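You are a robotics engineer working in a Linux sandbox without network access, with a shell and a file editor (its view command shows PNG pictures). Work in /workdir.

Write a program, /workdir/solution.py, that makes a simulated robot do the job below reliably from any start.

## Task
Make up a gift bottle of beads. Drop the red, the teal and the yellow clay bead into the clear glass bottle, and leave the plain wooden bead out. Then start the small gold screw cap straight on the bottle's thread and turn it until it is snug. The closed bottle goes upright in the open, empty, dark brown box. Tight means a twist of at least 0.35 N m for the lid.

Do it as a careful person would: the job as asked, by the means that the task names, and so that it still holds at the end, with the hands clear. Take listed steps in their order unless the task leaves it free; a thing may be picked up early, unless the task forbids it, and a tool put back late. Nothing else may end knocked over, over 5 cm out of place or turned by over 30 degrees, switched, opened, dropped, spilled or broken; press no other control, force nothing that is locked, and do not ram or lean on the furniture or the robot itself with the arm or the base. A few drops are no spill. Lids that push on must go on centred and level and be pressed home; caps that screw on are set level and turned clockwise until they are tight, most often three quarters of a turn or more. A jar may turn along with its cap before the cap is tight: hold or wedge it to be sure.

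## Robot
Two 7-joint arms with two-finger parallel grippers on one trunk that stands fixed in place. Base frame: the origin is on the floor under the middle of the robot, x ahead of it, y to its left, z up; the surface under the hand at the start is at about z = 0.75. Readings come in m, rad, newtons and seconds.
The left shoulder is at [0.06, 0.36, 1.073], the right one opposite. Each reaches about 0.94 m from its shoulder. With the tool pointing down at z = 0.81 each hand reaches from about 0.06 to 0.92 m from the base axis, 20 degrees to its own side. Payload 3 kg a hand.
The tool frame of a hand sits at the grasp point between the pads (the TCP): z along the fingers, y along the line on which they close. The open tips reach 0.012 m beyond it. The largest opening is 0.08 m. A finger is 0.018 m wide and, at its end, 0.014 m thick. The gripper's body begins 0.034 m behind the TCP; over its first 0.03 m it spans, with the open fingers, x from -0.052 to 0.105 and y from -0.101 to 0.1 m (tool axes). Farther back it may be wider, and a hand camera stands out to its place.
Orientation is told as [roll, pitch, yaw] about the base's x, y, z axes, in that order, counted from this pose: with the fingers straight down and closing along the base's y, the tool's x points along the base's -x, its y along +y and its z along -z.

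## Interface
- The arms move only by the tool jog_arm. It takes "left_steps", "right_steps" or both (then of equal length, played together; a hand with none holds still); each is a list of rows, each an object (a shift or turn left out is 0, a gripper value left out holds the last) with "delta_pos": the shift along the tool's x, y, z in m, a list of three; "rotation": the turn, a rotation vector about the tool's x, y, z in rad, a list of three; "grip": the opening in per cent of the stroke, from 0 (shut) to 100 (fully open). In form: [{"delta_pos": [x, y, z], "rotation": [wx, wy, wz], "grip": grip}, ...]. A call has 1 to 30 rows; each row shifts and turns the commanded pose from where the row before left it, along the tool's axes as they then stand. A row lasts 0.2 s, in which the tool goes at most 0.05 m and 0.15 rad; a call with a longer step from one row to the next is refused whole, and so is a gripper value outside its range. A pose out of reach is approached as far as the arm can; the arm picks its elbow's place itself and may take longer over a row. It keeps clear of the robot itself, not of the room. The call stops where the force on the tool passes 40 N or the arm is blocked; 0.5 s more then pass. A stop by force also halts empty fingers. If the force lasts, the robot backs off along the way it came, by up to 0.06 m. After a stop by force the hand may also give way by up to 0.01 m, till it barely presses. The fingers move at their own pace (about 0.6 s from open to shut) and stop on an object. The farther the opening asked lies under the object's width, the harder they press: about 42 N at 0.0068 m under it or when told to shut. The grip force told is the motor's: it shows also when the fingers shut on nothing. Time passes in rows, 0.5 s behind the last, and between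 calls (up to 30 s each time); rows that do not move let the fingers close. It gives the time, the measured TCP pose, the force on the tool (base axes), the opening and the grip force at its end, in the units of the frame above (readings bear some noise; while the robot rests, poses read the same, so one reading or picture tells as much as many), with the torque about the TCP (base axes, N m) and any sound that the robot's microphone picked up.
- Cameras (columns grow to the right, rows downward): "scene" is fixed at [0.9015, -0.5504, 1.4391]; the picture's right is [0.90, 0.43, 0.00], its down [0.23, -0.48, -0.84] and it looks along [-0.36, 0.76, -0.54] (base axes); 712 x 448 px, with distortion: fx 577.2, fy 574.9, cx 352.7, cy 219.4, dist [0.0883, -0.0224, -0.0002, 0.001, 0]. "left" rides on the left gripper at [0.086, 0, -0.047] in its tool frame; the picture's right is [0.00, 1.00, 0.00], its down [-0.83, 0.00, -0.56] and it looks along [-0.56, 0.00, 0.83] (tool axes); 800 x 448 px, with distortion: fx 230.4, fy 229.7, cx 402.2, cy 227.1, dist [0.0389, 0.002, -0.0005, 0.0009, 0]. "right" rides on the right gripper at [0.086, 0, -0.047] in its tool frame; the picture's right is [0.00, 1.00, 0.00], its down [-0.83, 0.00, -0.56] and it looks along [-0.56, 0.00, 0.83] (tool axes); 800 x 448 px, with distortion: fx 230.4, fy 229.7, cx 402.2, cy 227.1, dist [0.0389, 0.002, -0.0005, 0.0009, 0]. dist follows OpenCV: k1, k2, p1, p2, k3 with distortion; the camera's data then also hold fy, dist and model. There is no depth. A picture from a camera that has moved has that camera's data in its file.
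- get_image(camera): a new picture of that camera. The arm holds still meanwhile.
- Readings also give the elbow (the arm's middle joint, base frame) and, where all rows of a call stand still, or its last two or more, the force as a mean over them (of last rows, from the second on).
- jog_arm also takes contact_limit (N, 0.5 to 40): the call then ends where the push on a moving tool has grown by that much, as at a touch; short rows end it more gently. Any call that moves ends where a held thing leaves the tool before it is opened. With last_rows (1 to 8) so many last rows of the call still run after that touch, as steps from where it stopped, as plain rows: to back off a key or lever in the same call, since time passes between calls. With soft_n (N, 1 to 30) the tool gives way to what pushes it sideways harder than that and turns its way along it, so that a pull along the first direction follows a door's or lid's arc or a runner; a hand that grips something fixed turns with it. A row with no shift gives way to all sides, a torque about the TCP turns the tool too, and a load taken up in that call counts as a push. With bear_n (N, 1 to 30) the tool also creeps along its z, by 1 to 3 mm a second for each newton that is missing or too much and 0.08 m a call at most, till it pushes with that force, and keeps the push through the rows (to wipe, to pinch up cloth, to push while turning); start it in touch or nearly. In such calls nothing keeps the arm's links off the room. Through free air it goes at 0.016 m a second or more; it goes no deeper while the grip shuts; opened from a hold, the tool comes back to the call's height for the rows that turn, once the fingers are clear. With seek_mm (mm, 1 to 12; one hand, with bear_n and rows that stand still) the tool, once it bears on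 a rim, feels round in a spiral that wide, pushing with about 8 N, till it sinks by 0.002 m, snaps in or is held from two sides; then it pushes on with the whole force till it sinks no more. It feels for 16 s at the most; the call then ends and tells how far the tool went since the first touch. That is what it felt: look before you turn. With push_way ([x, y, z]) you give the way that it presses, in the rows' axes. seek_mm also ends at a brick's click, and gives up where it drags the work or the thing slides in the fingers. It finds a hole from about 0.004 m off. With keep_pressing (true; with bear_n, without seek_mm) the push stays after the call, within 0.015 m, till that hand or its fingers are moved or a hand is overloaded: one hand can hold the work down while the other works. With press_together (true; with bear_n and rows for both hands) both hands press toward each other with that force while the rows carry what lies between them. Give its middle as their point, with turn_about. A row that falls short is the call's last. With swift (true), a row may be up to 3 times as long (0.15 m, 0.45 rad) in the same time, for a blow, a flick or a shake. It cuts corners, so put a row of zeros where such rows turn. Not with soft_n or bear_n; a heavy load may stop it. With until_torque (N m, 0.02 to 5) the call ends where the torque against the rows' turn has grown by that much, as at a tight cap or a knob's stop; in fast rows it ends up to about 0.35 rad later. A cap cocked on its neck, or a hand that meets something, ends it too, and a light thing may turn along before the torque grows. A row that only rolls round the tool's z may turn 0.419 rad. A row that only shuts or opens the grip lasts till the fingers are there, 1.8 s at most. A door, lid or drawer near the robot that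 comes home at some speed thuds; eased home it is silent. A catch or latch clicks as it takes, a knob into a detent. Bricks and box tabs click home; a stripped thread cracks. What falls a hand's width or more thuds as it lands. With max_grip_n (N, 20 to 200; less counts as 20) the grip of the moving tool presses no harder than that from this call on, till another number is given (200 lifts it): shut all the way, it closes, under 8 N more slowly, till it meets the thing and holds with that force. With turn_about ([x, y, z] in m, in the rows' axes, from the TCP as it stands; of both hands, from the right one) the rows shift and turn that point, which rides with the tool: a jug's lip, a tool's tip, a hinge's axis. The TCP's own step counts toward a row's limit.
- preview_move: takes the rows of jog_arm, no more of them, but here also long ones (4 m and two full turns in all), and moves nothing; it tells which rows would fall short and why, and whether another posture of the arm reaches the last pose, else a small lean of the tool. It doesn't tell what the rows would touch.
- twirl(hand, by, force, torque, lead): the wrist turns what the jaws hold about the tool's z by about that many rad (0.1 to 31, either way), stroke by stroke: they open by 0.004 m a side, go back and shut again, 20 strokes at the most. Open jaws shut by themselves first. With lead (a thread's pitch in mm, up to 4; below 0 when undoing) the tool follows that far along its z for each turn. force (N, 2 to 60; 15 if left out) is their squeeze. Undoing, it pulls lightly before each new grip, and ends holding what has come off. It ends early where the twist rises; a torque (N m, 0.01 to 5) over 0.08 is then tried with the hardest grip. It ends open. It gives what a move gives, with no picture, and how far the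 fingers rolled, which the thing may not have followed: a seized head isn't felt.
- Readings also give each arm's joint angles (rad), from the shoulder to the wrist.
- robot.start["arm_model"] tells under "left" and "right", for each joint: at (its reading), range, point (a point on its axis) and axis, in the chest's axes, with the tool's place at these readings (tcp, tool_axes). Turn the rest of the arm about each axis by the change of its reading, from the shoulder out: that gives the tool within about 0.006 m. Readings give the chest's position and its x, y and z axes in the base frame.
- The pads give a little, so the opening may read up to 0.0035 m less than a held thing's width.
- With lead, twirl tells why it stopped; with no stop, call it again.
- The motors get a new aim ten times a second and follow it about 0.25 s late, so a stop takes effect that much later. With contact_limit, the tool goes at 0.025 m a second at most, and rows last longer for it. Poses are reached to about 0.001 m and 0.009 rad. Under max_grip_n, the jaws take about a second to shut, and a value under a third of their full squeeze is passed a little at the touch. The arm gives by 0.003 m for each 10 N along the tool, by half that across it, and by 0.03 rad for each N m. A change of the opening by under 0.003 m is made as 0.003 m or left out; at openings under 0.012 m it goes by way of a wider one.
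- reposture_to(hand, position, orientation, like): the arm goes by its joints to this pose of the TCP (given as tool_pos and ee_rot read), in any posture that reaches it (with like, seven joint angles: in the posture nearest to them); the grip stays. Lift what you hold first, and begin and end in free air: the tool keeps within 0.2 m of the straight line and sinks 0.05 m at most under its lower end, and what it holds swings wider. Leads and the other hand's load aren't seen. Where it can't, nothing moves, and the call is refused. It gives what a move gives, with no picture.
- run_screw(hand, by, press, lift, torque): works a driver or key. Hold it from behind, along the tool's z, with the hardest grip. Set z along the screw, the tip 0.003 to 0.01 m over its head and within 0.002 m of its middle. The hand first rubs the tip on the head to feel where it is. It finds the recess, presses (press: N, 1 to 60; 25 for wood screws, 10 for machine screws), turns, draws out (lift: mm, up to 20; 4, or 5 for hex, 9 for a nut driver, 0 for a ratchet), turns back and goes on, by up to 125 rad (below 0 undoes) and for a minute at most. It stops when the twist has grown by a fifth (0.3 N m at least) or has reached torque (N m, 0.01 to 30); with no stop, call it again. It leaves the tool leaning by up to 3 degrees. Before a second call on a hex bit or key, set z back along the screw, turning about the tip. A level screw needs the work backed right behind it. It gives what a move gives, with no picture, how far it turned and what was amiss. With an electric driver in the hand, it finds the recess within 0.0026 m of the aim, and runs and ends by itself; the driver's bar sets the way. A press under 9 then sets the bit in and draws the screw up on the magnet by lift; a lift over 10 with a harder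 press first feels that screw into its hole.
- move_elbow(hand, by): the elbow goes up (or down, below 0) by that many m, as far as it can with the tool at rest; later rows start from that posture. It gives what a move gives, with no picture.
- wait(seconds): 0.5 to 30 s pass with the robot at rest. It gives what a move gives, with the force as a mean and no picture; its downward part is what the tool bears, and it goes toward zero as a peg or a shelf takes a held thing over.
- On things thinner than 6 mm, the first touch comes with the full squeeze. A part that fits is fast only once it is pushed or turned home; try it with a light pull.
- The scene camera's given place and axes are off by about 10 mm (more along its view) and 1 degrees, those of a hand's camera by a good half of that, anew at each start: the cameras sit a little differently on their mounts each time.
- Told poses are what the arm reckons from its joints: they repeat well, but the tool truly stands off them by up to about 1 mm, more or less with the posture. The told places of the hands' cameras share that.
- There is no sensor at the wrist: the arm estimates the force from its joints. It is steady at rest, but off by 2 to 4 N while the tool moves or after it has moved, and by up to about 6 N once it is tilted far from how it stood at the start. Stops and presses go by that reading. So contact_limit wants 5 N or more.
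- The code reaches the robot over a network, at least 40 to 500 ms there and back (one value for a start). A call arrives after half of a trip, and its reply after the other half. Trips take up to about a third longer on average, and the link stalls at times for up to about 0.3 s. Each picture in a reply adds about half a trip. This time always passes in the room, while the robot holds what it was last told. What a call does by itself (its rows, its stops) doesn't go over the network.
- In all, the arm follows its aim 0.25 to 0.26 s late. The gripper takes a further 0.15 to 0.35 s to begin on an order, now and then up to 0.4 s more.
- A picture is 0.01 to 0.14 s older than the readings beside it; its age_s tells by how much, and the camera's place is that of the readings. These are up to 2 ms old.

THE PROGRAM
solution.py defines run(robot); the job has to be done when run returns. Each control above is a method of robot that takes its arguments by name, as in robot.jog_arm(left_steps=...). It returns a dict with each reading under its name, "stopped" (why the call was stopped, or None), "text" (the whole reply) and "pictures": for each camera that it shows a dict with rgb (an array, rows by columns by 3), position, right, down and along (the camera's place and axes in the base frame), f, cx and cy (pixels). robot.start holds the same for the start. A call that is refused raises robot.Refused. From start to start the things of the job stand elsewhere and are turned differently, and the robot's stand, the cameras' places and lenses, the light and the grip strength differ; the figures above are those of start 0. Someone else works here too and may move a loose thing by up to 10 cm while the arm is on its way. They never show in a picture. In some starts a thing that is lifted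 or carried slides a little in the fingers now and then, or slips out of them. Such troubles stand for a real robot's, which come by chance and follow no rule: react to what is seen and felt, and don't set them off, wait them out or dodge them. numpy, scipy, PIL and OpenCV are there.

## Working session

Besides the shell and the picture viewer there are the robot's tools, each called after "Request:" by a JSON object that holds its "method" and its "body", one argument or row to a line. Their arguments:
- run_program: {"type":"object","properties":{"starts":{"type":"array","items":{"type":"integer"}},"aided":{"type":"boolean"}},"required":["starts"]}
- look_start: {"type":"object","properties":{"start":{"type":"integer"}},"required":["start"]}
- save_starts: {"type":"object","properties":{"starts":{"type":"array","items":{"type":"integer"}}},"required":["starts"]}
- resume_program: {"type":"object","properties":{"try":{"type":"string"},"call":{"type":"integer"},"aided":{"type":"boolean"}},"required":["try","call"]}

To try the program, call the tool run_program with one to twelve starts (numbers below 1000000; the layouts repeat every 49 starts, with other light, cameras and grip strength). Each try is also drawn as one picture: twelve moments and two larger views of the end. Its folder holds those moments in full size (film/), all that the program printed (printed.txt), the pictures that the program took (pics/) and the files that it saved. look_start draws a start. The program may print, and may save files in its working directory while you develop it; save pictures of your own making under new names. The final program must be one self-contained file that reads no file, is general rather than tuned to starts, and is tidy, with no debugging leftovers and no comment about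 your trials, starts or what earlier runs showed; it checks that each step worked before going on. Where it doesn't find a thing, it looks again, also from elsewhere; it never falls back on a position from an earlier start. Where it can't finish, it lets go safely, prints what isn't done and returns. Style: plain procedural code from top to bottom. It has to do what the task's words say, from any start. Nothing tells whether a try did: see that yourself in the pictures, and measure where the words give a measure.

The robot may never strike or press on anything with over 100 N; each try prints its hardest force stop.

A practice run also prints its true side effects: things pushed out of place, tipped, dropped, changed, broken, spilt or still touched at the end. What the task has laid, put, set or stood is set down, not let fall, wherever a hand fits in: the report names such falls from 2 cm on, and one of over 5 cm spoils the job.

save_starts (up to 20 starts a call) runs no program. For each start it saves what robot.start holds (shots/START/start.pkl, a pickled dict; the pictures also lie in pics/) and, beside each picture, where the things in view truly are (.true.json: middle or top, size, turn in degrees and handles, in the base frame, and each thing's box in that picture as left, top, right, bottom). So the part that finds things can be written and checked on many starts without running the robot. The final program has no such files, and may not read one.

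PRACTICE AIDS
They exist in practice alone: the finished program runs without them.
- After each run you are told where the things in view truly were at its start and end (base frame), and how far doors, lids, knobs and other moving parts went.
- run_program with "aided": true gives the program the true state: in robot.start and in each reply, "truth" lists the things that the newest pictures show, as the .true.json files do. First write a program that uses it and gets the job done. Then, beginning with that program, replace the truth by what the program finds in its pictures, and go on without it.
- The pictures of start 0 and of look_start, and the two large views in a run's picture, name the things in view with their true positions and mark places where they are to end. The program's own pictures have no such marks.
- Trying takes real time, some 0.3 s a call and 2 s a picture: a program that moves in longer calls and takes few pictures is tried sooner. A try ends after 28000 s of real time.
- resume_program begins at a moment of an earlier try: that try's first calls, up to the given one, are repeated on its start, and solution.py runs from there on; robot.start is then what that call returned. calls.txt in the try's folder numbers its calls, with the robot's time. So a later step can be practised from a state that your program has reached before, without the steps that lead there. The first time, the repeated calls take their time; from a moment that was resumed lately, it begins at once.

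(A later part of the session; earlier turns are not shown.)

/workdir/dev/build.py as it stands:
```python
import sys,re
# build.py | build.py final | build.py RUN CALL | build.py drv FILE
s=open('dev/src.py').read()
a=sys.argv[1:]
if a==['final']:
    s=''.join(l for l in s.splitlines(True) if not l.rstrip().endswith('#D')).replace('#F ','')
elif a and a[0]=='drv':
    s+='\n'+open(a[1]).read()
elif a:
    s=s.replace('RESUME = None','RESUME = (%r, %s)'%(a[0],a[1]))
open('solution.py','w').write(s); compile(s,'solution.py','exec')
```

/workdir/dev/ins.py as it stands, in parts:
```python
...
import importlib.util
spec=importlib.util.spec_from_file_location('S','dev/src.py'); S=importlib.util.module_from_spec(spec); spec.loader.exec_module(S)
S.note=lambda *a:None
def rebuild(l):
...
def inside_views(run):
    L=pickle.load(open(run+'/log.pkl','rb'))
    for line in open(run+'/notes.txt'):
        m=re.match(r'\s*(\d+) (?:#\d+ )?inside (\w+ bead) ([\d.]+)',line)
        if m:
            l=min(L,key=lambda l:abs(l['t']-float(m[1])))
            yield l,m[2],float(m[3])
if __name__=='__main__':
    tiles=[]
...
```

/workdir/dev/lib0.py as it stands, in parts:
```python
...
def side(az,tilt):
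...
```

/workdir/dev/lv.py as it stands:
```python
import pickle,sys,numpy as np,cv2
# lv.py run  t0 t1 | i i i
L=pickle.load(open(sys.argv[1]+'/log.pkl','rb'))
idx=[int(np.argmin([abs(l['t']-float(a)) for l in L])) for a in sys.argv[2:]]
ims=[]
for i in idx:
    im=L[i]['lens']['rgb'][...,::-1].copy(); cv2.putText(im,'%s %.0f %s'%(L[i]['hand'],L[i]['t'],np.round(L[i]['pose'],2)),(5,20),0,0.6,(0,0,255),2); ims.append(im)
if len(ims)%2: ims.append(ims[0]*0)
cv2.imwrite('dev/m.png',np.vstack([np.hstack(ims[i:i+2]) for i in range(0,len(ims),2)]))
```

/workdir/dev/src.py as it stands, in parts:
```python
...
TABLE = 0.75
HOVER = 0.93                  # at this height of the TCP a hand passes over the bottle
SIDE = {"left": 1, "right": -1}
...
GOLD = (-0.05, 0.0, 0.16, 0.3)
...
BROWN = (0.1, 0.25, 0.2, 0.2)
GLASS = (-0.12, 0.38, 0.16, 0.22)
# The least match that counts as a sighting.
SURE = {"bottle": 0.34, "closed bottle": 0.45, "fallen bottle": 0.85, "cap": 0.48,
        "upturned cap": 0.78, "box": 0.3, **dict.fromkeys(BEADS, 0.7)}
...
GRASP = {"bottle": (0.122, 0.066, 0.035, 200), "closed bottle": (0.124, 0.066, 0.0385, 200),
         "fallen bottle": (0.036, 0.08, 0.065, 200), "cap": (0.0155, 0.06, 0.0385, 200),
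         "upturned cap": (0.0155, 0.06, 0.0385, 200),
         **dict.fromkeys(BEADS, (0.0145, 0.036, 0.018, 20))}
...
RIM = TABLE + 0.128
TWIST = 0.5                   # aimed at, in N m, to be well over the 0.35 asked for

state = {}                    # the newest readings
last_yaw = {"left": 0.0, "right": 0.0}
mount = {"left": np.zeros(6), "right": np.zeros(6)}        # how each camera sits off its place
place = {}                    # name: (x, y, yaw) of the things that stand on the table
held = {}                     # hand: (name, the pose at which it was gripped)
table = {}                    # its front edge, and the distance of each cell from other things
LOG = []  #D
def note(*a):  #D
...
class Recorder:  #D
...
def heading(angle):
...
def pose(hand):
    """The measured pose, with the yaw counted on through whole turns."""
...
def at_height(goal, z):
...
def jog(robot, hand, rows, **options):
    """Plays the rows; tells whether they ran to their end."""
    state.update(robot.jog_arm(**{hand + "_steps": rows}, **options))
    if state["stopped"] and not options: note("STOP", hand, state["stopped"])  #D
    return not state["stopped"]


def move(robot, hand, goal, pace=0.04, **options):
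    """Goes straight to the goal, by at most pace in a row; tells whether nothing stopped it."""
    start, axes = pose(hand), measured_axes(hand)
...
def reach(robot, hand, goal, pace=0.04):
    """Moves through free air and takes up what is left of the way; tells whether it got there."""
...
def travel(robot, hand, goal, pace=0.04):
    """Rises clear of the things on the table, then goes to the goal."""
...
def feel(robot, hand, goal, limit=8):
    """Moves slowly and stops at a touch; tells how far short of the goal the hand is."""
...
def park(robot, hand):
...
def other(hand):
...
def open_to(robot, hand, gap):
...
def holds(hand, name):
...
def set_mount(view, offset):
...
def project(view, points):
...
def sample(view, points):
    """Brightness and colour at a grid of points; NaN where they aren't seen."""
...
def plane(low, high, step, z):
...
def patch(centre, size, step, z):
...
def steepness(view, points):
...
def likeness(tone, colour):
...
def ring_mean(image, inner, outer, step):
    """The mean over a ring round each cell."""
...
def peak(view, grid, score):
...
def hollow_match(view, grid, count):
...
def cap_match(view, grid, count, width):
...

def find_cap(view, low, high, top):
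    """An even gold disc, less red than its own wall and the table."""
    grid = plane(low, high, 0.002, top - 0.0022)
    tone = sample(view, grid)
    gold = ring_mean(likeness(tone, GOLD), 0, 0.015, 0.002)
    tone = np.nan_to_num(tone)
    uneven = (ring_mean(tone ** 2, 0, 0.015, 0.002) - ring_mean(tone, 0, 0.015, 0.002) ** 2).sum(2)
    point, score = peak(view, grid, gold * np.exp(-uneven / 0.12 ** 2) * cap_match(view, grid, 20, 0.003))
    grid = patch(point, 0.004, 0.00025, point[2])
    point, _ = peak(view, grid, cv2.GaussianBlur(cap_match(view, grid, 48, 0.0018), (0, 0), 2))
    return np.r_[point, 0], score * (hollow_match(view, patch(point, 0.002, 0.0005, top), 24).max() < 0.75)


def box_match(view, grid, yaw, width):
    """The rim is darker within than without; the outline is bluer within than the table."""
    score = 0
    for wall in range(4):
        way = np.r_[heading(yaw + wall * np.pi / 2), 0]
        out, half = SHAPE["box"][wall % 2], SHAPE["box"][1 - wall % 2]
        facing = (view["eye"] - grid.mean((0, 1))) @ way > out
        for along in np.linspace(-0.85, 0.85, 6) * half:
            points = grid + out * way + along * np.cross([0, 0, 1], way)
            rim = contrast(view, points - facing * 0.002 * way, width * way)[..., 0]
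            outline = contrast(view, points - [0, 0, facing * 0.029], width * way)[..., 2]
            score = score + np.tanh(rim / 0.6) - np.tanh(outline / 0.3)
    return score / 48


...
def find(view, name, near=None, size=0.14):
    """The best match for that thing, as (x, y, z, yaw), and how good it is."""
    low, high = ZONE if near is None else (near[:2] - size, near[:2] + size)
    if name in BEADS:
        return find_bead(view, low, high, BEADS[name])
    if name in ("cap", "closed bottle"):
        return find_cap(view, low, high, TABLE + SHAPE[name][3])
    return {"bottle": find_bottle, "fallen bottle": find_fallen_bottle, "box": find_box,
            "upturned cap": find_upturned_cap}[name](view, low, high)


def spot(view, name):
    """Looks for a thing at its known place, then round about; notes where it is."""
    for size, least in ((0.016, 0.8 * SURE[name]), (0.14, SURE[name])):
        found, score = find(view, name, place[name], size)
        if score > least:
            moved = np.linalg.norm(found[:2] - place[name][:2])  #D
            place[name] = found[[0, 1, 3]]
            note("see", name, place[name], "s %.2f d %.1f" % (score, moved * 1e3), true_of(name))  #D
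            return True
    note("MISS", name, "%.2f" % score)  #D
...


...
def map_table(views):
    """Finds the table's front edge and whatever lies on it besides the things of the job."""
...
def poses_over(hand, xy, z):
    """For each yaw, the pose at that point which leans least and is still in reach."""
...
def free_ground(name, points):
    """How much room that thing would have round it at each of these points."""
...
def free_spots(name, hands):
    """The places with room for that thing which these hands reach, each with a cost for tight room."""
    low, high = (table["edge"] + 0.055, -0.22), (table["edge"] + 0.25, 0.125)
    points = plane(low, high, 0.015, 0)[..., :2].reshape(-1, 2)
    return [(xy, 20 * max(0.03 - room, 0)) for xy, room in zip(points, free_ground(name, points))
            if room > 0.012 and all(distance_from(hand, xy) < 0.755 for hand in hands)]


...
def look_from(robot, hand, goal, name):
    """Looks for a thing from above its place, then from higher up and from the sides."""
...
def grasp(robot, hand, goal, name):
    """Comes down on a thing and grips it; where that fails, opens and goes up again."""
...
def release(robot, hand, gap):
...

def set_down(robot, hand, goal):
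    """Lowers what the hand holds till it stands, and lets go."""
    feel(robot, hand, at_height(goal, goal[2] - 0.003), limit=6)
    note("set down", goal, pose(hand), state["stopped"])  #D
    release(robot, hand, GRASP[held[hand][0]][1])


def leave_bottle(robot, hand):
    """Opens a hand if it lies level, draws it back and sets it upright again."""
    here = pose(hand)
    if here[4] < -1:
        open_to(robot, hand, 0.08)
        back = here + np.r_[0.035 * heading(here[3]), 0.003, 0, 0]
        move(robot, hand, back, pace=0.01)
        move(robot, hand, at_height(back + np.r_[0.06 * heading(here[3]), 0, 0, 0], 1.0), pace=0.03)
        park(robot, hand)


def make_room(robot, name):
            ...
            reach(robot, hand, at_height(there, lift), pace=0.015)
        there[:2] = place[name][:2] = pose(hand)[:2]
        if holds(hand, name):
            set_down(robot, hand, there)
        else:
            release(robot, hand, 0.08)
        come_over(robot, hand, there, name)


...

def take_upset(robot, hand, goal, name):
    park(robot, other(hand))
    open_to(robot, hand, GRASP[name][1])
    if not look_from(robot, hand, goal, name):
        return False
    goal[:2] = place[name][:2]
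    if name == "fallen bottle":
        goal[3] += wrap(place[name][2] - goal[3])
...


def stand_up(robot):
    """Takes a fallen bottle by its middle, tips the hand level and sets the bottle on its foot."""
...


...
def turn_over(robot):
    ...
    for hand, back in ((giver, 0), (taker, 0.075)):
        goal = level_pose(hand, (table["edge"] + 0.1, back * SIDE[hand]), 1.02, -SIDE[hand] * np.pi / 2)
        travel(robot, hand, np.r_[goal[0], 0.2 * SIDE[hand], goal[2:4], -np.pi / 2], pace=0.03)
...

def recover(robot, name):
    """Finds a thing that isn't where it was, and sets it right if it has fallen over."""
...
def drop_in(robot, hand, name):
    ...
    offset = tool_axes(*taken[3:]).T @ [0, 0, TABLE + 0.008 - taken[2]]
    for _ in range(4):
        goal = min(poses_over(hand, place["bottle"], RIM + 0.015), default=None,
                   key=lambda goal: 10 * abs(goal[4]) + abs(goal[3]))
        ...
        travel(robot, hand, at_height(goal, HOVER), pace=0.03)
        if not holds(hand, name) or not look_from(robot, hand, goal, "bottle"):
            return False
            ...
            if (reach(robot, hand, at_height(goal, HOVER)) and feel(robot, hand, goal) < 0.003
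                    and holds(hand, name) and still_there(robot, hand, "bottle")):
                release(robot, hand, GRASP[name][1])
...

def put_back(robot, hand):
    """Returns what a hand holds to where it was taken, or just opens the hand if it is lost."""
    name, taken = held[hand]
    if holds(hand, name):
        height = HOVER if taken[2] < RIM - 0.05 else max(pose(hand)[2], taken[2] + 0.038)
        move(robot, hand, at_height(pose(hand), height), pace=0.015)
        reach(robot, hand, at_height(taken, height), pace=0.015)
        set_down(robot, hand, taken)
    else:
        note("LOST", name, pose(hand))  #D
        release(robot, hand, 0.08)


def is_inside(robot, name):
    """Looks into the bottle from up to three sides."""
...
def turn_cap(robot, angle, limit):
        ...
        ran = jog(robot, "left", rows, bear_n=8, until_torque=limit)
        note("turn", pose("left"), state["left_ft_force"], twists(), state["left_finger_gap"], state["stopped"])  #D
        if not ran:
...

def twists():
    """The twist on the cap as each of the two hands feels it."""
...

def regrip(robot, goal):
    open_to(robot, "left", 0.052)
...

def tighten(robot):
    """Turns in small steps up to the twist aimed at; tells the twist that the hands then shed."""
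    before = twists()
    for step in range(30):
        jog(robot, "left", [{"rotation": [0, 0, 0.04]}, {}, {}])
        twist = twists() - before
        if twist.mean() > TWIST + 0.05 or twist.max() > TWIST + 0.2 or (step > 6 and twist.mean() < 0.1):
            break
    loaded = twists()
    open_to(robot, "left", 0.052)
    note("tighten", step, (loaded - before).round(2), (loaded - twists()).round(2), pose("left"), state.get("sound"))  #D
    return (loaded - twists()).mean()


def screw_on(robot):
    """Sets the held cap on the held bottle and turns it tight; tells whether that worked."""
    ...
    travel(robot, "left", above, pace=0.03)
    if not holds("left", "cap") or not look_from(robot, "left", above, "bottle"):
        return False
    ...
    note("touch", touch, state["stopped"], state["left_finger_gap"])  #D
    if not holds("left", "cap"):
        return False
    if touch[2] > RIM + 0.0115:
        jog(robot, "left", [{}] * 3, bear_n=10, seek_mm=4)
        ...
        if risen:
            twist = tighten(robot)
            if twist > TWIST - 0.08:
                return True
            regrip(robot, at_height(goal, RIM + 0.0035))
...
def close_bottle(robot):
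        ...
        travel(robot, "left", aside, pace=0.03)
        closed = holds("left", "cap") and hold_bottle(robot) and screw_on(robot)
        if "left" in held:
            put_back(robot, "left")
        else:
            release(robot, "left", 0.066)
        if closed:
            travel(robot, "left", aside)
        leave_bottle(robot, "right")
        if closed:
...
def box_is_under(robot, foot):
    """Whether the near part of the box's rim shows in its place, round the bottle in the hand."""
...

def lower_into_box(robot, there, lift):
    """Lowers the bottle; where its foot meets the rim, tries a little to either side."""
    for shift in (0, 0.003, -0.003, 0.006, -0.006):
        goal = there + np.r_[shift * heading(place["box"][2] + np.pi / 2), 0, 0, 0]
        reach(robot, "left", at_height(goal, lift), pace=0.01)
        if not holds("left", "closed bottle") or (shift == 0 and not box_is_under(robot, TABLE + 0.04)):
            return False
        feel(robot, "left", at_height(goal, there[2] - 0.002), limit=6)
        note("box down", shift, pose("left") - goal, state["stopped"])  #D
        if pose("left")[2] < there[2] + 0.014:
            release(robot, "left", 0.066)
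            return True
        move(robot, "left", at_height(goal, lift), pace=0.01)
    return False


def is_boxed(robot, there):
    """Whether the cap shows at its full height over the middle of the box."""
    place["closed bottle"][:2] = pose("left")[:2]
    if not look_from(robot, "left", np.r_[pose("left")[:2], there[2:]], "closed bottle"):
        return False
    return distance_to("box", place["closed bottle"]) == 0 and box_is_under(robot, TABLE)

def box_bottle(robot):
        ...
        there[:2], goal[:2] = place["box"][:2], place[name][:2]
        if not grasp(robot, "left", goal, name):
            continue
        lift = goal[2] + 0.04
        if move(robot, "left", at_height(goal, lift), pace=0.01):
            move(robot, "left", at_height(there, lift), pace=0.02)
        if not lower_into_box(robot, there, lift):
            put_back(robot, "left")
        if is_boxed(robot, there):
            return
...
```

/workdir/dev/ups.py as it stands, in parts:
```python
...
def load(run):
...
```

Request:
{"method": "resume_program", "body": {
  "try": "019_start0",
  "call": 160,
  "aided": true
}}

```text
start 0: the program ran to its end; ended at 352 s after 50 calls; force stops 0; side effects: gift bottle is still touched; picture: runs/026_start0/film.png
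truly, at the start (base frame, m): clay bead middle [0.732, 0.126, 0.758], turned -141.0 degrees; gift bottle middle [0.837, 0.016, 0.814], turned 98.0 degrees; clay bead middle [0.616, -0.017, 0.758], turned -131.0 degrees; clay bead middle [0.659, -0.024, 0.758], turned -32.0 degrees; kraft gift box inside top [0.619, 0.176, 0.752], turned 91.0 degrees; wood bead middle [0.59, -0.33, 0.758], turned 0.0 degrees; badge back middle [0.82, -0.16, 0.753], turned -90.0 degrees
truly, at the end (base frame, m): clay bead middle [0.6, -0.179, 0.764], turned 77.0 degrees; gift bottle middle [0.593, -0.163, 0.814], turned 97.0 degrees; clay bead middle [0.579, -0.176, 0.762], turned 36.0 degrees; clay bead middle [0.595, -0.152, 0.762], turned -134.0 degrees; kraft gift box inside top [0.619, 0.176, 0.752], turned 91.0 degrees; lid middle [0.593, -0.163, 0.874], turned 74.0 degrees; wood bead middle [0.59, -0.33, 0.758], turned 0.0 degrees; badge back middle [0.82, -0.16, 0.753], turned -90.0 degrees; badge front middle [0.82, -0.08, 0.754], turned -90.0 degrees; plain card middle [0.85, -0.27, 0.75], turned -90.0 degrees; badge back middle [0.88, -0.16, 0.753], turned -90.0 degrees; badge front middle [0.88, -0.08, 0.754], turned -90.0 degrees; gift tag middle [0.83, -0.395, 0.751], turned -90.0 degrees; kraft gift box middle [0.619, 0.176, 0.765], turned 91.0 degrees; badge back middle [0.94, -0.16, 0.753], turned -90.0 degrees; badge front middle [0.94, -0.08, 0.754], turned -90.0 degrees
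truly, parts that move: glue gun trigger slides from 0 (shut) to 14 (open) mm: -0 at the start, -0 to -0 on the way, -0 at the end; glue gun base power switch turns from -7 (shut) to 7 (open) degrees: -7 at the start, -7 to -7 on the way, -7 at the end
0 [0. 0.] hand 47 lid 92.0 bottle 97.0 []
1 [0.36 0.3 ] hand 46 lid 90.0 bottle 97.0 []
2 [0.48 0.36] hand 43 lid 88.0 bottle 97.0 []
3 [0.6  0.39] hand 41 lid 86.0 bottle 97.0 []
4 [0.57 0.43] hand 39 lid 84.0 bottle 97.0 []
5 [0.61 0.45] hand 37 lid 83.0 bottle 96.0 []
6 [0.73 0.5 ] hand 35 lid 83.0 bottle 96.0 []
7 [0.77 0.52] hand 33 lid 81.0 bottle 96.0 []
8 [0.9  0.59] hand 30 lid 79.0 bottle 96.0 []
9 [0.75 0.64] hand 28 lid 78.0 bottle 96.0 []
10 [0.69 0.67] hand 25 lid 75.0 bottle 96.0 []
11 [0.72 0.66] hand 23 lid 73.0 bottle 96.0 []
12 [0.79 0.77] hand 21 lid 73.0 bottle 96.0 []
13 [0.9  0.76] hand 19 lid 72.0 bottle 96.0 []
14 [0.94 0.78] hand 17 lid 72.0 bottle 96.0 []
15 [0.73 0.65] hand 14 lid 73.0 bottle 96.0 []
16 [0.79 0.66] hand 12 lid 73.0 bottle 96.0 []
17 [0.75 0.64] hand 10 lid 73.0 bottle 96.0 []
18 [0.74 0.61] hand 8 lid 73.0 bottle 96.0 []
19 [0.58 0.68] hand 5 lid 73.0 bottle 96.0 []
20 [0.59 0.54] hand 2 lid 73.0 bottle 96.0 []
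21 [0.61 0.53] hand 0 lid 73.0 bottle 97.0 []
22 [0.46 0.5 ] hand -2 lid 73.0 bottle 97.0 []
23 [0.65 0.64] hand -4 lid 73.0 bottle 96.0 []
[0.6  0.64] 74.0
```

```bash
cd /workdir && python - <<'E'
s=open('dev/src.py').read()
def rep(a,b):
    global s
    assert s.count(a)==1,(s.count(a),a)
    s=s.replace(a,b)
def between(a,b,new):
    global s
    i=s.index(a); j=s.index(b,i)
    s=s[:i]+new+s[j:]
between('def find_cap(','def box_match','''def find_disc(view, grid, support):
    """An even gold disc, less red than its own wall and the table."""
    tone = sample(view, grid)
    gold = ring_mean(likeness(tone, GOLD), 0, 0.015, 0.002)
    tone = np.nan_to_num(tone)
    uneven = (ring_mean(tone ** 2, 0, 0.015, 0.002) - ring_mean(tone, 0, 0.015, 0.002) ** 2).sum(2)
    match = support * gold * np.exp(-uneven / 0.12 ** 2) * cap_match(view, grid, 20, 0.003)
    point, score = peak(view, grid, match)
    grid = patch(point, 0.004, 0.00025, point[2])
    point, _ = peak(view, grid, cv2.GaussianBlur(cap_match(view, grid, 48, 0.0018), (0, 0), 2))
    return np.r_[point, 0], score


def find_cap(view, low, high):
    found, score = find_disc(view, plane(low, high, 0.002, TABLE + 0.0138), 1)
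    hollow = hollow_match(view, patch(found, 0.002, 0.0005, TABLE + 0.0155), 24).max()
    find_cap.h = hollow  #D
    return found, score * (hollow < SURE["upturned cap"])


def find_closed_bottle(view, low, high):
    """The cap's disc, with glass below it."""
    grid = plane(low, high, 0.002, TABLE + 0.13)
    glass = ring_mean(likeness(sample(view, grid - [0, 0, 0.07]), GLASS), 0, 0.03, 0.002)
    find_closed_bottle.g = glass  #D
    return find_disc(view, grid, np.minimum(glass / 0.25, 1))


''')
between('''    if name in ("cap", "closed bottle"):
        return find_cap''','def spot(','''    finders = {"bottle": find_bottle, "closed bottle": find_closed_bottle, "box": find_box,
               "fallen bottle": find_fallen_bottle, "cap": find_cap, "upturned cap": find_upturned_cap}
    return finders[name](view, low, high)


''')
open('dev/src.py','w').write(s)
E
cat > dev/caps.py <<'E'
import sys; sys.path.insert(0,'dev')
from ins import *
from multiprocessing import Pool
def job(run):
    out=[]
    L=pickle.load(open(run+'/log.pkl','rb')); m={l['hand']:l['mount'] for l in L}
    for l in L:
        c=[t for t in l['truth'] or [] if t['name']=='lid']
        l['mount']=m[l['hand']]; v=rebuild(l)
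        if c and 'cap' not in str(l['held']) and 'closed' not in str(l['held']):
            P=np.array(c[0]['centre'])+[0,0,0.007]; px=S.project(v,P)
            if S.steepness(v,P)>0.55 and (40<px[0]<760 and 40<px[1]<410) and not np.isnan(S.sample(v,S.patch(P,0.02,0.005,P[2]))).any():
                n='cap' if P[2]<0.8 else 'closed bottle'
                f,s=S.find(v,n,P,0.016)
                x=S.find_cap.h if n=='cap' else S.find_closed_bottle.g[8,8]
                out.append((n+str(c[0]['tilt']>90),s,x,np.linalg.norm(f[:2]-P[:2])*1e3))
        if (not c or c[0]['centre'][2]<0.8 or np.linalg.norm(c[0]['centre'][:2]-l['pose'][:2])>0.3) and len(out)%3==0:
            out.append(('false closed',S.find(v,'closed bottle',l['pose'],0.14)[1],0,0))
    return out
if __name__=='__main__':
    R=sum(Pool(2).map(job,sys.argv[1:]),[])
    for k in sorted({r[0] for r in R}):
        A=np.array([r[1:] for r in R if r[0]==k]); print(k,len(A),*[np.percentile(a,[0,5,50,95,100]).round(2) for a in A.T])
E
python dev/caps.py runs/017_start3 runs/018_start* runs/019_start* runs/025_start*
```

```text
capFalse 309 [0.17 0.62 0.79 0.87 0.92] [-0.32  0.12  0.3   0.43  0.69] [0.   0.25 1.12 2.3  9.06]
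capTrue 12 [0.   0.   0.   0.17 0.19] [0.13 0.14 0.93 0.98 0.99] [ 0.35  0.55  2.03 15.07 21.74]
closed bottleFalse 11 [0.32 0.32 0.69 0.86 0.87] [0.12 0.12 0.37 0.56 0.57] [1.03 1.05 1.58 2.7  2.7 ]
false closed 155 [0.03 0.06 0.21 0.32 0.39] [0. 0. 0. 0. 0.] [0. 0. 0. 0. 0.]
```

```bash
cd /workdir && cat > dev/cl.py <<'E'
import sys; sys.path.insert(0,'dev')
from ins import *
T=[]
for run in sys.argv[1:]:
    L=pickle.load(open(run+'/log.pkl','rb'))
    for l in L:
        c=[t for t in l['truth'] or [] if t['name']=='lid']
        if not c or not 0.87<c[0]['centre'][2]<0.88 or l['held']: continue
        P=np.array(c[0]['centre'])+[0,0,0.007]; v=rebuild(l)
        if S.steepness(v,P)<0.55: continue
        g=S.patch(P,0.03,0.002,0.81); t=S.sample(v,g); m=np.linalg.norm(g[...,:2]-P[:2],axis=2)<0.03
        print(run[-9:],round(l['t']),[round(S.likeness(t,G)[m].mean(),2) for G in (S.GLASS,(-0.12,0.4,0.3,0.3),(-0.1,0.35,0.35,0.3))],np.nanpercentile(t[m][:,1:],[20,50,80],axis=0).round(2).T.tolist())
E
python dev/cl.py runs/017_start3 runs/018_start59 runs/025_start*
```

```text
17_start3 304 [np.float32(0.49), np.float32(0.59), np.float32(0.61)] [[-0.18, -0.13, -0.03], [-0.04, 0.38, 0.47]]
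17_start3 326 [np.float32(0.2), np.float32(0.51), np.float32(0.46)] [[-0.26, -0.21, -0.04], [-0.05, 0.49, 0.58]]
8_start59 384 [np.float32(0.59), np.float32(0.69), np.float32(0.68)] [[-0.19, -0.15, 0.01], [-0.01, 0.41, 0.48]]
8_start59 408 [np.float32(0.22), np.float32(0.61), np.float32(0.52)] [[-0.28, -0.25, -0.06], [0.2, 0.56, 0.57]]
8_start59 408 [np.float32(0.23), np.float32(0.62), np.float32(0.52)] [[-0.27, -0.25, -0.05], [0.21, 0.56, 0.57]]
25_start1 298 [np.float32(0.57), np.float32(0.65), np.float32(0.67)] [[-0.16, -0.13, 0.07], [-0.13, 0.4, 0.45]]
25_start1 299 [np.float32(0.44), np.float32(0.5), np.float32(0.54)] [[-0.16, -0.11, -0.03], [-0.04, 0.19, 0.42]]
25_start1 320 [np.float32(0.24), np.float32(0.61), np.float32(0.53)] [[-0.25, -0.22, 0.03], [-0.02, 0.55, 0.58]]
25_start1 320 [np.float32(0.26), np.float32(0.63), np.float32(0.55)] [[-0.25, -0.22, 0.02], [-0.02, 0.55, 0.57]]
25_start5 275 [np.float32(0.42), np.float32(0.53), np.float32(0.55)] [[-0.19, -0.13, 0.07], [-0.08, 0.37, 0.47]]
25_start5 286 [np.float32(0.48), np.float32(0.6), np.float32(0.61)] [[-0.2, -0.16, 0.06], [-0.03, 0.42, 0.49]]
```

```bash
cd /workdir && python - <<'E'
s=open('dev/src.py').read()
def rep(a,b):
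    global s
    assert s.count(a)==1,(s.count(a),a)
    s=s.replace(a,b)
def between(a,b,new):
    global s
    i=s.index(a); j=s.index(b,i)
    s=s[:i]+new+s[j:]
rep('GLASS = (-0.12, 0.38, 0.16, 0.22)','GLASS = (-0.12, 0.4, 0.3, 0.3)')
rep('np.minimum(glass / 0.25, 1)','np.minimum(glass / 0.4, 1)')
rep('"closed bottle": 0.45,','"closed bottle": 0.5,')
rep('TWIST = 0.5 ','TWIST = 0.58')
rep('''    if state["stopped"] and not options: note("STOP", hand, state["stopped"])  #D
''','''    if state["stopped"] and not options: note("STOP", hand, state["stopped"])  #D
    if hand in held and not holds(hand, held[hand][0]):
        name = held.pop(hand)[0]
        note("LOST", name, pose(hand))  #D
        place[name] = np.r_[pose(hand)[:2], 0]
''')
between('def twists(','def regrip','''def twist():
    """The twist on the cap as the hands feel it; the resting hand feels it better."""
    return 0.3 * state["left_ft_torque"][2] - 0.7 * state["right_ft_torque"][2]


''')
rep('state["left_ft_force"], twists(),','state["left_ft_force"], twist(),')
between('def tighten(','def screw_on','''def tighten(robot):
    """Turns in small steps up to the twist aimed at and lets go; tells the highest twist."""
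    before, twists = twist(), []
    for step in range(24):
        jog(robot, "left", [{"rotation": [0, 0, 0.04]}, {}, {}])
        twists.append(twist() - before)
        if twists[-1] > TWIST or (step > 6 and twists[-1] < 0.1):
            break
    loaded = twist()  #D
    open_to(robot, "left", 0.052)
    note("tighten", np.round(twists, 2), "shed %.2f" % (loaded - twist()), pose("left")[2])  #D
    return max(twists)


''')
rep('''            twist = tighten(robot)
            if twist > TWIST - 0.08:
''','''            if tighten(robot) > TWIST - 0.1:
''')
between('def put_back(','def is_inside','''def put_back(robot, hand):
    """Returns what a hand still holds to where it was taken, and leaves the hand open and clear."""
    if hand in held:
        taken = held[hand][1]
        height = HOVER if taken[2] < RIM - 0.05 else max(pose(hand)[2], taken[2] + 0.038)
        move(robot, hand, at_height(pose(hand), height), pace=0.015)
        if reach(robot, hand, at_height(taken, height), pace=0.015):
            feel(robot, hand, at_height(taken, taken[2] - 0.003), limit=6)
    release(robot, hand, 0.066)


''')
open('dev/src.py','w').write(s)
E
sed -n '160,176p' runs/025_start5/calls.txt | tr '\n' ';'
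cat > dev/d1.py <<'E'
def run(robot):
    state.update(robot.start); state["call"]=0
    last_yaw["left"]=0.7; last_yaw["right"]=-1.9
    old=jog
    def j(robot,hand,rows,**k):
        r=old(robot,hand,rows,**k)
        t={x["name"]:(x.get("centre"),x.get("tilt")) for x in robot.get_image(camera="right")["truth"]}
        print(hand,pose(hand).round(3),state[hand+"_finger_gap"],t.get("gift bottle")); return r
    globals()["jog"]=j
    open_to(robot,"left",0.052)
    release(robot,"left",0.066)
    travel(robot,"left",np.r_[0.59,0.1,HOVER,0,0])
    leave_bottle(robot,"right")
E
python dev/build.py drv dev/d1.py
```

```text
160 246.6 s jog_arm;161 247.7 s jog_arm;162 248.9 s jog_arm;163 250.4 s jog_arm;164 251.6 s jog_arm;165 253.4 s jog_arm;166 254.2 s jog_arm;167 254.9 s jog_arm;168 256.2 s jog_arm;169 257.7 s jog_arm;170 259.7 s jog_arm;171 263.8 s jog_arm;172 264.6 s jog_arm;173 265.3 s jog_arm;174 266.7 s jog_arm;175 268.9 s jog_arm;176 268.9 s get_image;
```

Request:
{"method": "resume_program", "body": {
  "try": "025_start5",
  "call": 161,
  "aided": true
}}

```text
start 5: the program ran to its end; ended at 265 s after 20 calls; force stops 0; side effects: none; picture: runs/027_start5/film.png
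truly, at the start (base frame, m): clay bead middle [0.79, 0.079, 0.758], turned 58.0 degrees; gift bottle middle [0.598, -0.095, 0.814], turned 85.0 degrees; clay bead middle [0.758, -0.192, 0.758], turned 157.0 degrees; clay bead middle [0.776, -0.331, 0.758], turned 26.0 degrees; kraft gift box inside top [0.584, 0.334, 0.752], turned -113.0 degrees; wood bead middle [0.59, -0.33, 0.758], turned 0.0 degrees; plain card middle [0.85, -0.27, 0.75], turned -90.0 degrees; badge back middle [0.82, -0.16, 0.753], turned -90.0 degrees; gift tag middle [0.83, -0.395, 0.751], turned -90.0 degrees; kraft gift box middle [0.584, 0.334, 0.765], turned -113.0 degrees; lid middle [0.67, 0.05, 0.758], turned 0.0 degrees
truly, at the end (base frame, m): clay bead middle [0.572, -0.095, 0.762], turned -64.0 degrees; gift bottle middle [0.589, -0.099, 0.814], turned 84.0 degrees; clay bead middle [0.59, -0.084, 0.764], turned -162.0 degrees; clay bead middle [0.607, -0.098, 0.764], turned 15.0 degrees; kraft gift box inside top [0.584, 0.334, 0.752], turned -113.0 degrees; lid middle [0.589, -0.099, 0.874], turned 173.0 degrees; kraft gift box middle [0.584, 0.334, 0.765], turned -113.0 degrees; wooden plaque middle [0.815, 0.165, 0.756], turned -90.0 degrees; badge front middle [0.82, -0.08, 0.754], turned -90.0 degrees; separated paint bottle middle [0.895, 0.2, 0.8], turned -90.0 degrees; wooden rosette middle [0.91, 0.04, 0.754], turned -90.0 degrees; wood bead middle [0.59, -0.33, 0.758], turned 0.0 degrees; badge front middle [0.88, -0.08, 0.754], turned -90.0 degrees; badge back middle [0.82, -0.16, 0.753], turned -90.0 degrees; separated paint bottle middle [0.94, 0.25, 0.8], turned -90.0 degrees; badge back middle [0.88, -0.16, 0.753], turned -90.0 degrees
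truly, parts that move: glue gun trigger slides from 0 (shut) to 14 (open) mm: -0 at the start, -0 to -0 on the way, -0 at the end; glue gun base power switch turns from -7 (shut) to 7 (open) degrees: -7 at the start, -7 to -7 on the way, -7 at the end; roller embosser plate slides from 0 (shut) to 250 (open) mm: 0 at the start, 0 to 0 on the way, 0 at the end; roller embosser folder turns from 0 (shut) to 110 (open) degrees: -0 at the start, -0 to -0 on the way, -0 at the end
left [ 0.598 -0.094  0.881  0.733  0.   ] 0.0523 ([0.598, -0.095, 0.814], 0)
left [ 0.598 -0.094  0.881  0.733  0.   ] 0.0663 ([0.598, -0.095, 0.814], 0)
left [ 0.598 -0.094  0.93   0.731  0.002] 0.0663 ([0.598, -0.095, 0.814], 0)
left [ 0.589  0.1    0.93  -0.     0.004] 0.0663 ([0.598, -0.095, 0.814], 1)
left [ 0.59   0.1    0.93   0.002 -0.005] 0.0663 ([0.598, -0.095, 0.814], 0)
right [ 0.597 -0.098  0.804 -1.894 -1.558] 0.08 ([0.59, -0.096, 0.814], 0)
right [ 0.586 -0.131  0.807 -1.895 -1.557] 0.08 ([0.589, -0.099, 0.814], 0)
right [ 0.568 -0.187  1.    -1.895 -1.555] 0.08 ([0.589, -0.099, 0.814], 0)
right [ 0.451 -0.4    1.1    0.008 -0.003] 0.08 ([0.589, -0.099, 0.814], 0)
right [ 0.45  -0.4    1.1   -0.003 -0.003] 0.08 ([0.589, -0.099, 0.814], 0)
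```

```bash
cd /workdir && python - <<'E'
s=open('dev/src.py').read()
def rep(a,b):
    global s
    assert s.count(a)==1,(s.count(a),a)
    s=s.replace(a,b)
def between(a,b,new):
    global s
    i=s.index(a); j=s.index(b,i)
    s=s[:i]+new+s[j:]
between('def put_back(','def is_inside','')
between('def set_down(','def leave_bottle','''def set_down(robot, hand, goal):
    """Lowers what the hand holds till it stands, and lets go."""
    if hand in held:
        feel(robot, hand, at_height(goal, goal[2] - 0.003), limit=6)
        note("set down", goal, pose(hand), state["stopped"])  #D
    release(robot, hand, min(state[hand + "_finger_gap"] + 0.02, 0.08))


def put_back(robot, hand):
    """Returns what a hand still holds to where it was taken, and leaves the hand open and clear."""
    taken = held[hand][1] if hand in held else pose(hand)
    height = HOVER if taken[2] < RIM - 0.05 else max(pose(hand)[2], taken[2] + 0.038)
    move(robot, hand, at_height(pose(hand), height), pace=0.015)
    reach(robot, hand, at_height(taken, height), pace=0.015)
    set_down(robot, hand, taken)


''')
rep('''        there[:2] = place[name][:2] = pose(hand)[:2]
        if holds(hand, name):
            set_down(robot, hand, there)
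        else:
            release(robot, hand, 0.08)
''','''        there[:2] = place[name][:2] = pose(hand)[:2]
        set_down(robot, hand, there)
''')
rep('''    for _ in range(4):
        goal = min(poses_over(hand, place["bottle"], RIM + 0.015)''','''    for _ in range(4):
        goal = min(poses_over(hand, place["bottle"], RIM + 0.015)''')
rep('''        if not holds(hand, name) or not look_from(robot, hand, goal, "bottle"):''','''        if hand not in held or not look_from(robot, hand, goal, "bottle"):''')
rep('''and holds(hand, name) and still_there''','''and hand in held and still_there''')
rep('''    if not holds("left", "cap") or not look_from''','''    if "left" not in held or not look_from''')
rep('''    if not holds("left", "cap"):
        return False
''','''    if "left" not in held:
        return False
''')
rep('''closed = holds("left", "cap") and''','''closed = "left" in held and''')
rep('''        if "left" in held:
            put_back(robot, "left")
        else:
            release(robot, "left", 0.066)
        if closed:
            travel(robot, "left", aside)
''','''        put_back(robot, "left")
        travel(robot, "left", aside)
''')
between('def lower_into_box','def is_boxed','''def lower_into_box(robot, there, lift):
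    """Lowers the bottle; where its foot meets the rim, tries a little to either side."""
    for shift in (0, 0.003, -0.003, 0.006, -0.006):
        goal = there + np.r_[shift * heading(place["box"][2] + np.pi / 2), 0, 0, 0]
        if not (move(robot, "left", at_height(pose("left"), lift), pace=0.01)
                and reach(robot, "left", at_height(goal, lift), pace=0.02)
                and "left" in held and (shift or box_is_under(robot, TABLE + 0.04))):
            return False
        feel(robot, "left", at_height(goal, there[2] - 0.002), limit=6)
        note("box down", shift, pose("left") - goal, state["stopped"])  #D
        if pose("left")[2] < there[2] + 0.014:
            release(robot, "left", 0.066)
            return True
    return False


''')
rep('''    place["closed bottle"][:2] = pose("left")[:2]
    if not look_from(robot, "left", np.r_[pose("left")[:2], there[2:]], "closed bottle"):
        return False
    return distance_to''','''    if not look_from(robot, "left", np.r_[place["closed bottle"][:2], there[2:]], "closed bottle"):
        return False
    return distance_to''')
rep('''        if not grasp(robot, "left", goal, name):
            continue
        lift = goal[2] + 0.04
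        if move(robot, "left", at_height(goal, lift), pace=0.01):
            move(robot, "left", at_height(there, lift), pace=0.02)
        if not lower_into_box(robot, there, lift):
            put_back(robot, "left")
''','''        if not grasp(robot, "left", goal, name):
            continue
        if lower_into_box(robot, there, goal[2] + 0.04):
            place[name][:2] = pose("left")[:2]
        else:
            put_back(robot, "left")
''')
open('dev/src.py','w').write(s)
E
cat > dev/d2.py <<'E'
def rebuild(l):
    v=dict(l); pic=l['lens']
    red,green,blue=cv2.split(np.log(pic['rgb'].astype(np.float32)+8))
    v['tone']=np.dstack([green,red-green,blue-green])
    set_mount(v,mount[v['hand']])
    grid=plane((0.56,-0.6),(0.77,0.6),0.004,TABLE)
    v['tone']-=np.nanmedian(sample(v,grid)[steepness(v,grid)>0.45],0)
    return v
def restore(robot,run,t):
    warnings.filterwarnings("ignore")
    state.update(robot.start); state["call"]=0
    L=pickle.load(open('/workdir/runs/%s/log.pkl'%run,'rb')); mount.update({l['hand']:l['mount'] for l in L})
    place.update(next(l['place'] for l in L if l['place'])); map_table([rebuild(l) for l in L[:10]])
    place.clear(); place.update(min(L,key=lambda l:abs(l['t']-t))['place'])
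def run(robot):
    robot=Recorder(robot)
    restore(robot,*WHAT[:2])
    try:
        release(robot,"left",0.08)
        recover(robot,WHAT[2])
    finally: pickle.dump(LOG, open("log.pkl", "wb"))
E
(cat dev/d2.py; echo 'WHAT=("019_start1",60,"bottle")') > dev/d1.py; python dev/build.py drv dev/d1.py; awk '$2>212 && $2<224' runs/019_start5/calls.txt
```

```text
140 214.0 s jog_arm
141 215.6 s jog_arm
142 216.3 s jog_arm
143 218.9 s jog_arm
144 219.7 s jog_arm
145 222.2 s jog_arm
146 223.0 s jog_arm
147 223.0 s get_image
```

Request:
{"method": "resume_program", "body": {
  "try": "019_start1",
  "call": 43,
  "aided": true
}}

```text
start 1: the program ran to its end; ended at 194 s after 95 calls; force stops 0; side effects: none; picture: runs/028_start1/film.png
truly, at the start (base frame, m): clay bead middle [0.553, 0.1, 0.758], turned 76.0 degrees; gift bottle middle [0.68, 0.023, 0.814], turned -16.0 degrees; clay bead middle [0.764, -0.168, 0.758], turned 128.0 degrees; clay bead middle [0.766, -0.403, 0.758], turned -2.0 degrees; kraft gift box inside top [0.633, 0.401, 0.752], turned 98.0 degrees; kraft gift box middle [0.633, 0.401, 0.765], turned 98.0 degrees; wood bead middle [0.59, -0.28, 0.758], turned 0.0 degrees; lid middle [0.67, 0.1, 0.758], turned 0.0 degrees
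truly, at the end (base frame, m): clay bead middle [0.553, 0.1, 0.758], turned 76.0 degrees; gift bottle middle [0.565, -0.129, 0.814], turned -106.0 degrees; clay bead middle [0.764, -0.168, 0.758], turned 128.0 degrees; clay bead middle [0.766, -0.403, 0.758], turned -2.0 degrees; kraft gift box inside top [0.633, 0.401, 0.752], turned 98.0 degrees; badge back middle [0.82, -0.11, 0.753], turned -90.0 degrees; badge front middle [0.82, -0.03, 0.754], turned -90.0 degrees; wood bead middle [0.59, -0.28, 0.758], turned 0.0 degrees; plain card middle [0.85, -0.22, 0.75], turned -90.0 degrees; badge back middle [0.88, -0.11, 0.753], turned -90.0 degrees; badge front middle [0.88, -0.03, 0.754], turned -90.0 degrees; lid middle [0.67, 0.1, 0.758], turned 0.0 degrees; kraft gift box middle [0.633, 0.401, 0.765], turned 98.0 degrees; badge back middle [0.94, -0.11, 0.753], turned -90.0 degrees; gift tag middle [0.83, -0.345, 0.751], turned -90.0 degrees; badge front middle [0.94, -0.03, 0.754], turned -90.0 degrees
```

```bash
cd /workdir && cut -c1-170 runs/028_start1/notes.txt; (cat dev/d2.py; echo 'WHAT=("019_start5",183,"cap")') > dev/d1.py; python dev/build.py drv dev/d1.py
```

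```text
 104 #35 found fallen bottle [0.5953, 0.0106, -2.7925] 5 err [-1.7, -1.4]
 118 #40 see fallen bottle [0.5753, 0.0056, -2.7325] s 0.73 d 20.6 err [-21.7, -6.4]
 129 #44 grasp fallen bottle left [0.5753, 0.0056, 0.786, -2.7325, 0.0] gap 0.0655 F 30.0
 129 #44 stand at [0.5628, -0.128, 0.8035, 1.6893, -1.5408]
 145 #51 stood [0.5628, -0.1274, 0.8027, 1.69, -1.537] None
 194 #95 found bottle [0.5658, -0.1288, 0.0] 3 err [0.8, 0.2]
```

Request:
{"method": "resume_program", "body": {
  "try": "019_start5",
  "call": 140,
  "aided": true
}}

```text
start 5: the program crashed; ended at 419 s after 153 calls; force stops 0; side effects: gift bottle/cap on the floor; picture: runs/029_start5/film.png
truly, at the start (base frame, m): clay bead middle [0.79, 0.079, 0.758], turned 58.0 degrees; gift bottle middle [0.598, -0.095, 0.814], turned 85.0 degrees; clay bead middle [0.758, -0.192, 0.758], turned 157.0 degrees; clay bead middle [0.776, -0.331, 0.758], turned 26.0 degrees; kraft gift box inside top [0.584, 0.334, 0.752], turned -113.0 degrees; wood bead middle [0.59, -0.33, 0.758], turned 0.0 degrees; plain card middle [0.85, -0.27, 0.75], turned -90.0 degrees; badge back middle [0.82, -0.16, 0.753], turned -90.0 degrees; gift tag middle [0.83, -0.395, 0.751], turned -90.0 degrees; kraft gift box middle [0.584, 0.334, 0.765], turned -113.0 degrees; lid middle [0.67, 0.05, 0.758], turned 0.0 degrees
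truly, at the end (base frame, m): clay bead middle [0.582, -0.088, 0.764], turned 47.0 degrees; gift bottle middle [0.598, -0.095, 0.814], turned 85.0 degrees; clay bead middle [0.616, -0.091, 0.762], turned -157.0 degrees; clay bead middle [0.61, -0.109, 0.764], turned -11.0 degrees; kraft gift box inside top [0.584, 0.334, 0.752], turned -113.0 degrees; badge back middle [0.82, -0.16, 0.753], turned -90.0 degrees; badge front middle [0.82, -0.08, 0.754], turned -90.0 degrees; badge back middle [0.88, -0.16, 0.753], turned -90.0 degrees; badge front middle [0.88, -0.08, 0.754], turned -90.0 degrees; plain card middle [0.85, -0.27, 0.75], turned -90.0 degrees; badge back middle [0.94, -0.16, 0.753], turned -90.0 degrees; badge front middle [0.94, -0.08, 0.754], turned -90.0 degrees; kraft gift box middle [0.584, 0.334, 0.765], turned -113.0 degrees; wooden rosette middle [0.91, 0.04, 0.754], turned -90.0 degrees; wood bead middle [0.59, -0.33, 0.758], turned 0.0 degrees; gift tag middle [0.83, -0.395, 0.751], turned -90.0 degrees
truly, parts that move: glue gun trigger slides from 0 (shut) to 14 (open) mm: -0 at the start, -0 to -0 on the way, -0 at the end; glue gun base power switch turns from -7 (shut) to 7 (open) degrees: -7 at the start, -7 to -7 on the way, -7 at the end; roller embosser plate slides from 0 (shut) to 250 (open) mm: 0 at the start, 0 to 0 on the way, 0 at the end; roller embosser folder turns from 0 (shut) to 110 (open) degrees: -0 at the start, -0 to -0 on the way, -0 at the end; paint shaker power switch turns from -7 (shut) to 7 (open) degrees: -7 at the start, -7 to -7 on the way, -7 at the end
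Traceback (most recent call last):
  File "solution.py", line 1212, in run
    recover(robot,WHAT[2])
    ~~~~~~~^^^^^^^^^^^^^^^
  File "solution.py", line 893, in recover
    form = search(robot, name)
  File "solution.py", line 567, in search
    raise RuntimeError(f"the {name} is nowhere to be seen")
RuntimeError: the cap is nowhere to be seen
```

```bash
cd /workdir && cut -c1-260 runs/029_start5/notes.txt; python dev/lv.py runs/028_start1 118
```

```text
 258 #40 found upturned cap [0.6098, 0.1037, 0.0] 9 err [-0.2, 0.7]
 275 #48 see upturned cap [0.6105, 0.1032, 0.0] s 0.95 d 0.9 err [0.5, 0.2]
 287 #53 grasp upturned cap left [0.6105, 0.1032, 0.7655, -0.4363, 0.0] gap 0.0386 F 31.2
 307 #65 facing [0.6083, -0.0, 1.0196] [0.6089, -0.0751, 1.0199] [0.099, 0.435, 0.223, 2.011, 1.745, 1.309, 0.663] [-0.089, 0.393, 0.271, 2.082, 1.639, 1.386, -0.911]
 312 #67 handed [0.6083, -0.0001, 1.0197] [0.6091, -0.0151, 1.0195] 0.0386 [-1.6, 1.5, 0.8] None
 326 #73 STOP right stopped in row 15 (right hand): the held thing left the tool; the commanded pose is now the measured one
 326 #73 LOST cap [0.5748, 0.0435, 0.9526, -0.028, -0.408]
```

View /workdir/runs/029_start5/film.png

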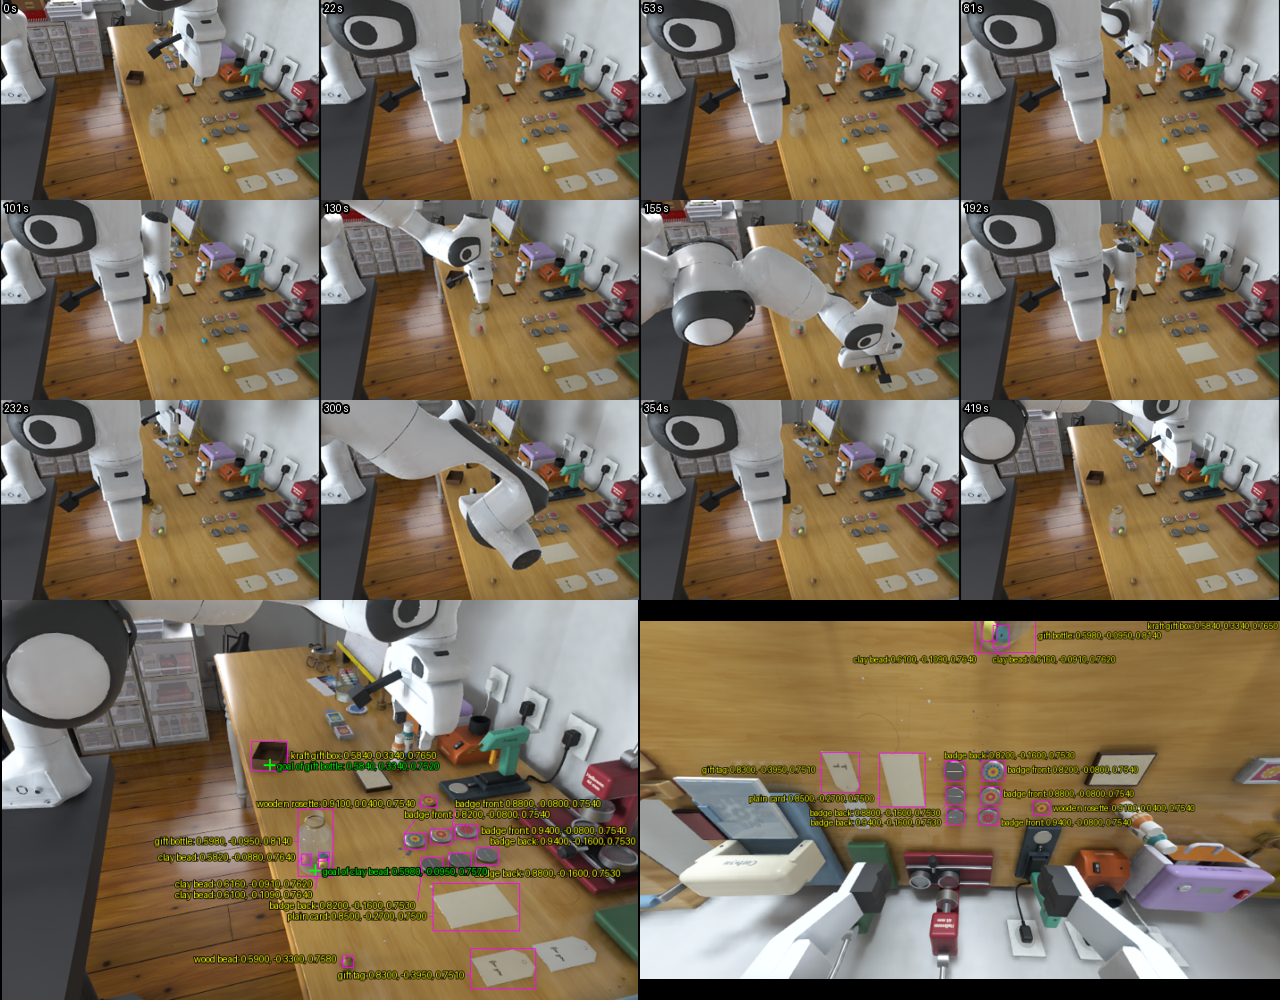

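```bash
cd /workdir && python - <<'E'
s=open('dev/src.py').read()
def rep(a,b):
    global s
    assert s.count(a)==1,(s.count(a),a)
    s=s.replace(a,b)
def between(a,b,new):
    global s
    i=s.index(a); j=s.index(b,i)
    s=s[:i]+new+s[j:]
between('def take_upset','def stand_up','''def take_upset(robot, hand, goal, name):
    park(robot, other(hand))
    open_to(robot, hand, GRASP[name][1])
    return travel(robot, hand, at_height(goal, HOVER)) and grasp(robot, hand, goal, name)


''')
rep('(table["edge"] + 0.1, back * SIDE[hand])','(table["edge"] + 0.14, back * SIDE[hand])')
rep('''    """The places with room for that thing which these hands reach, each with a cost for tight room."""''','''    """Places for that thing which these hands reach, with a cost for tight room or a near edge."""''')
rep('''    return [(xy, 20 * max(0.03 - room, 0)) for xy, room in zip(points, free_ground(name, points))
''','''    return [(xy, 20 * max(0.03 - room, 0) + 5 * max(table["edge"] + 0.15 - xy[0], 0))
            for xy, room in zip(points, free_ground(name, points))
''')
open('dev/src.py','w').write(s)
E
python dev/build.py
```

```text
(no output)
```

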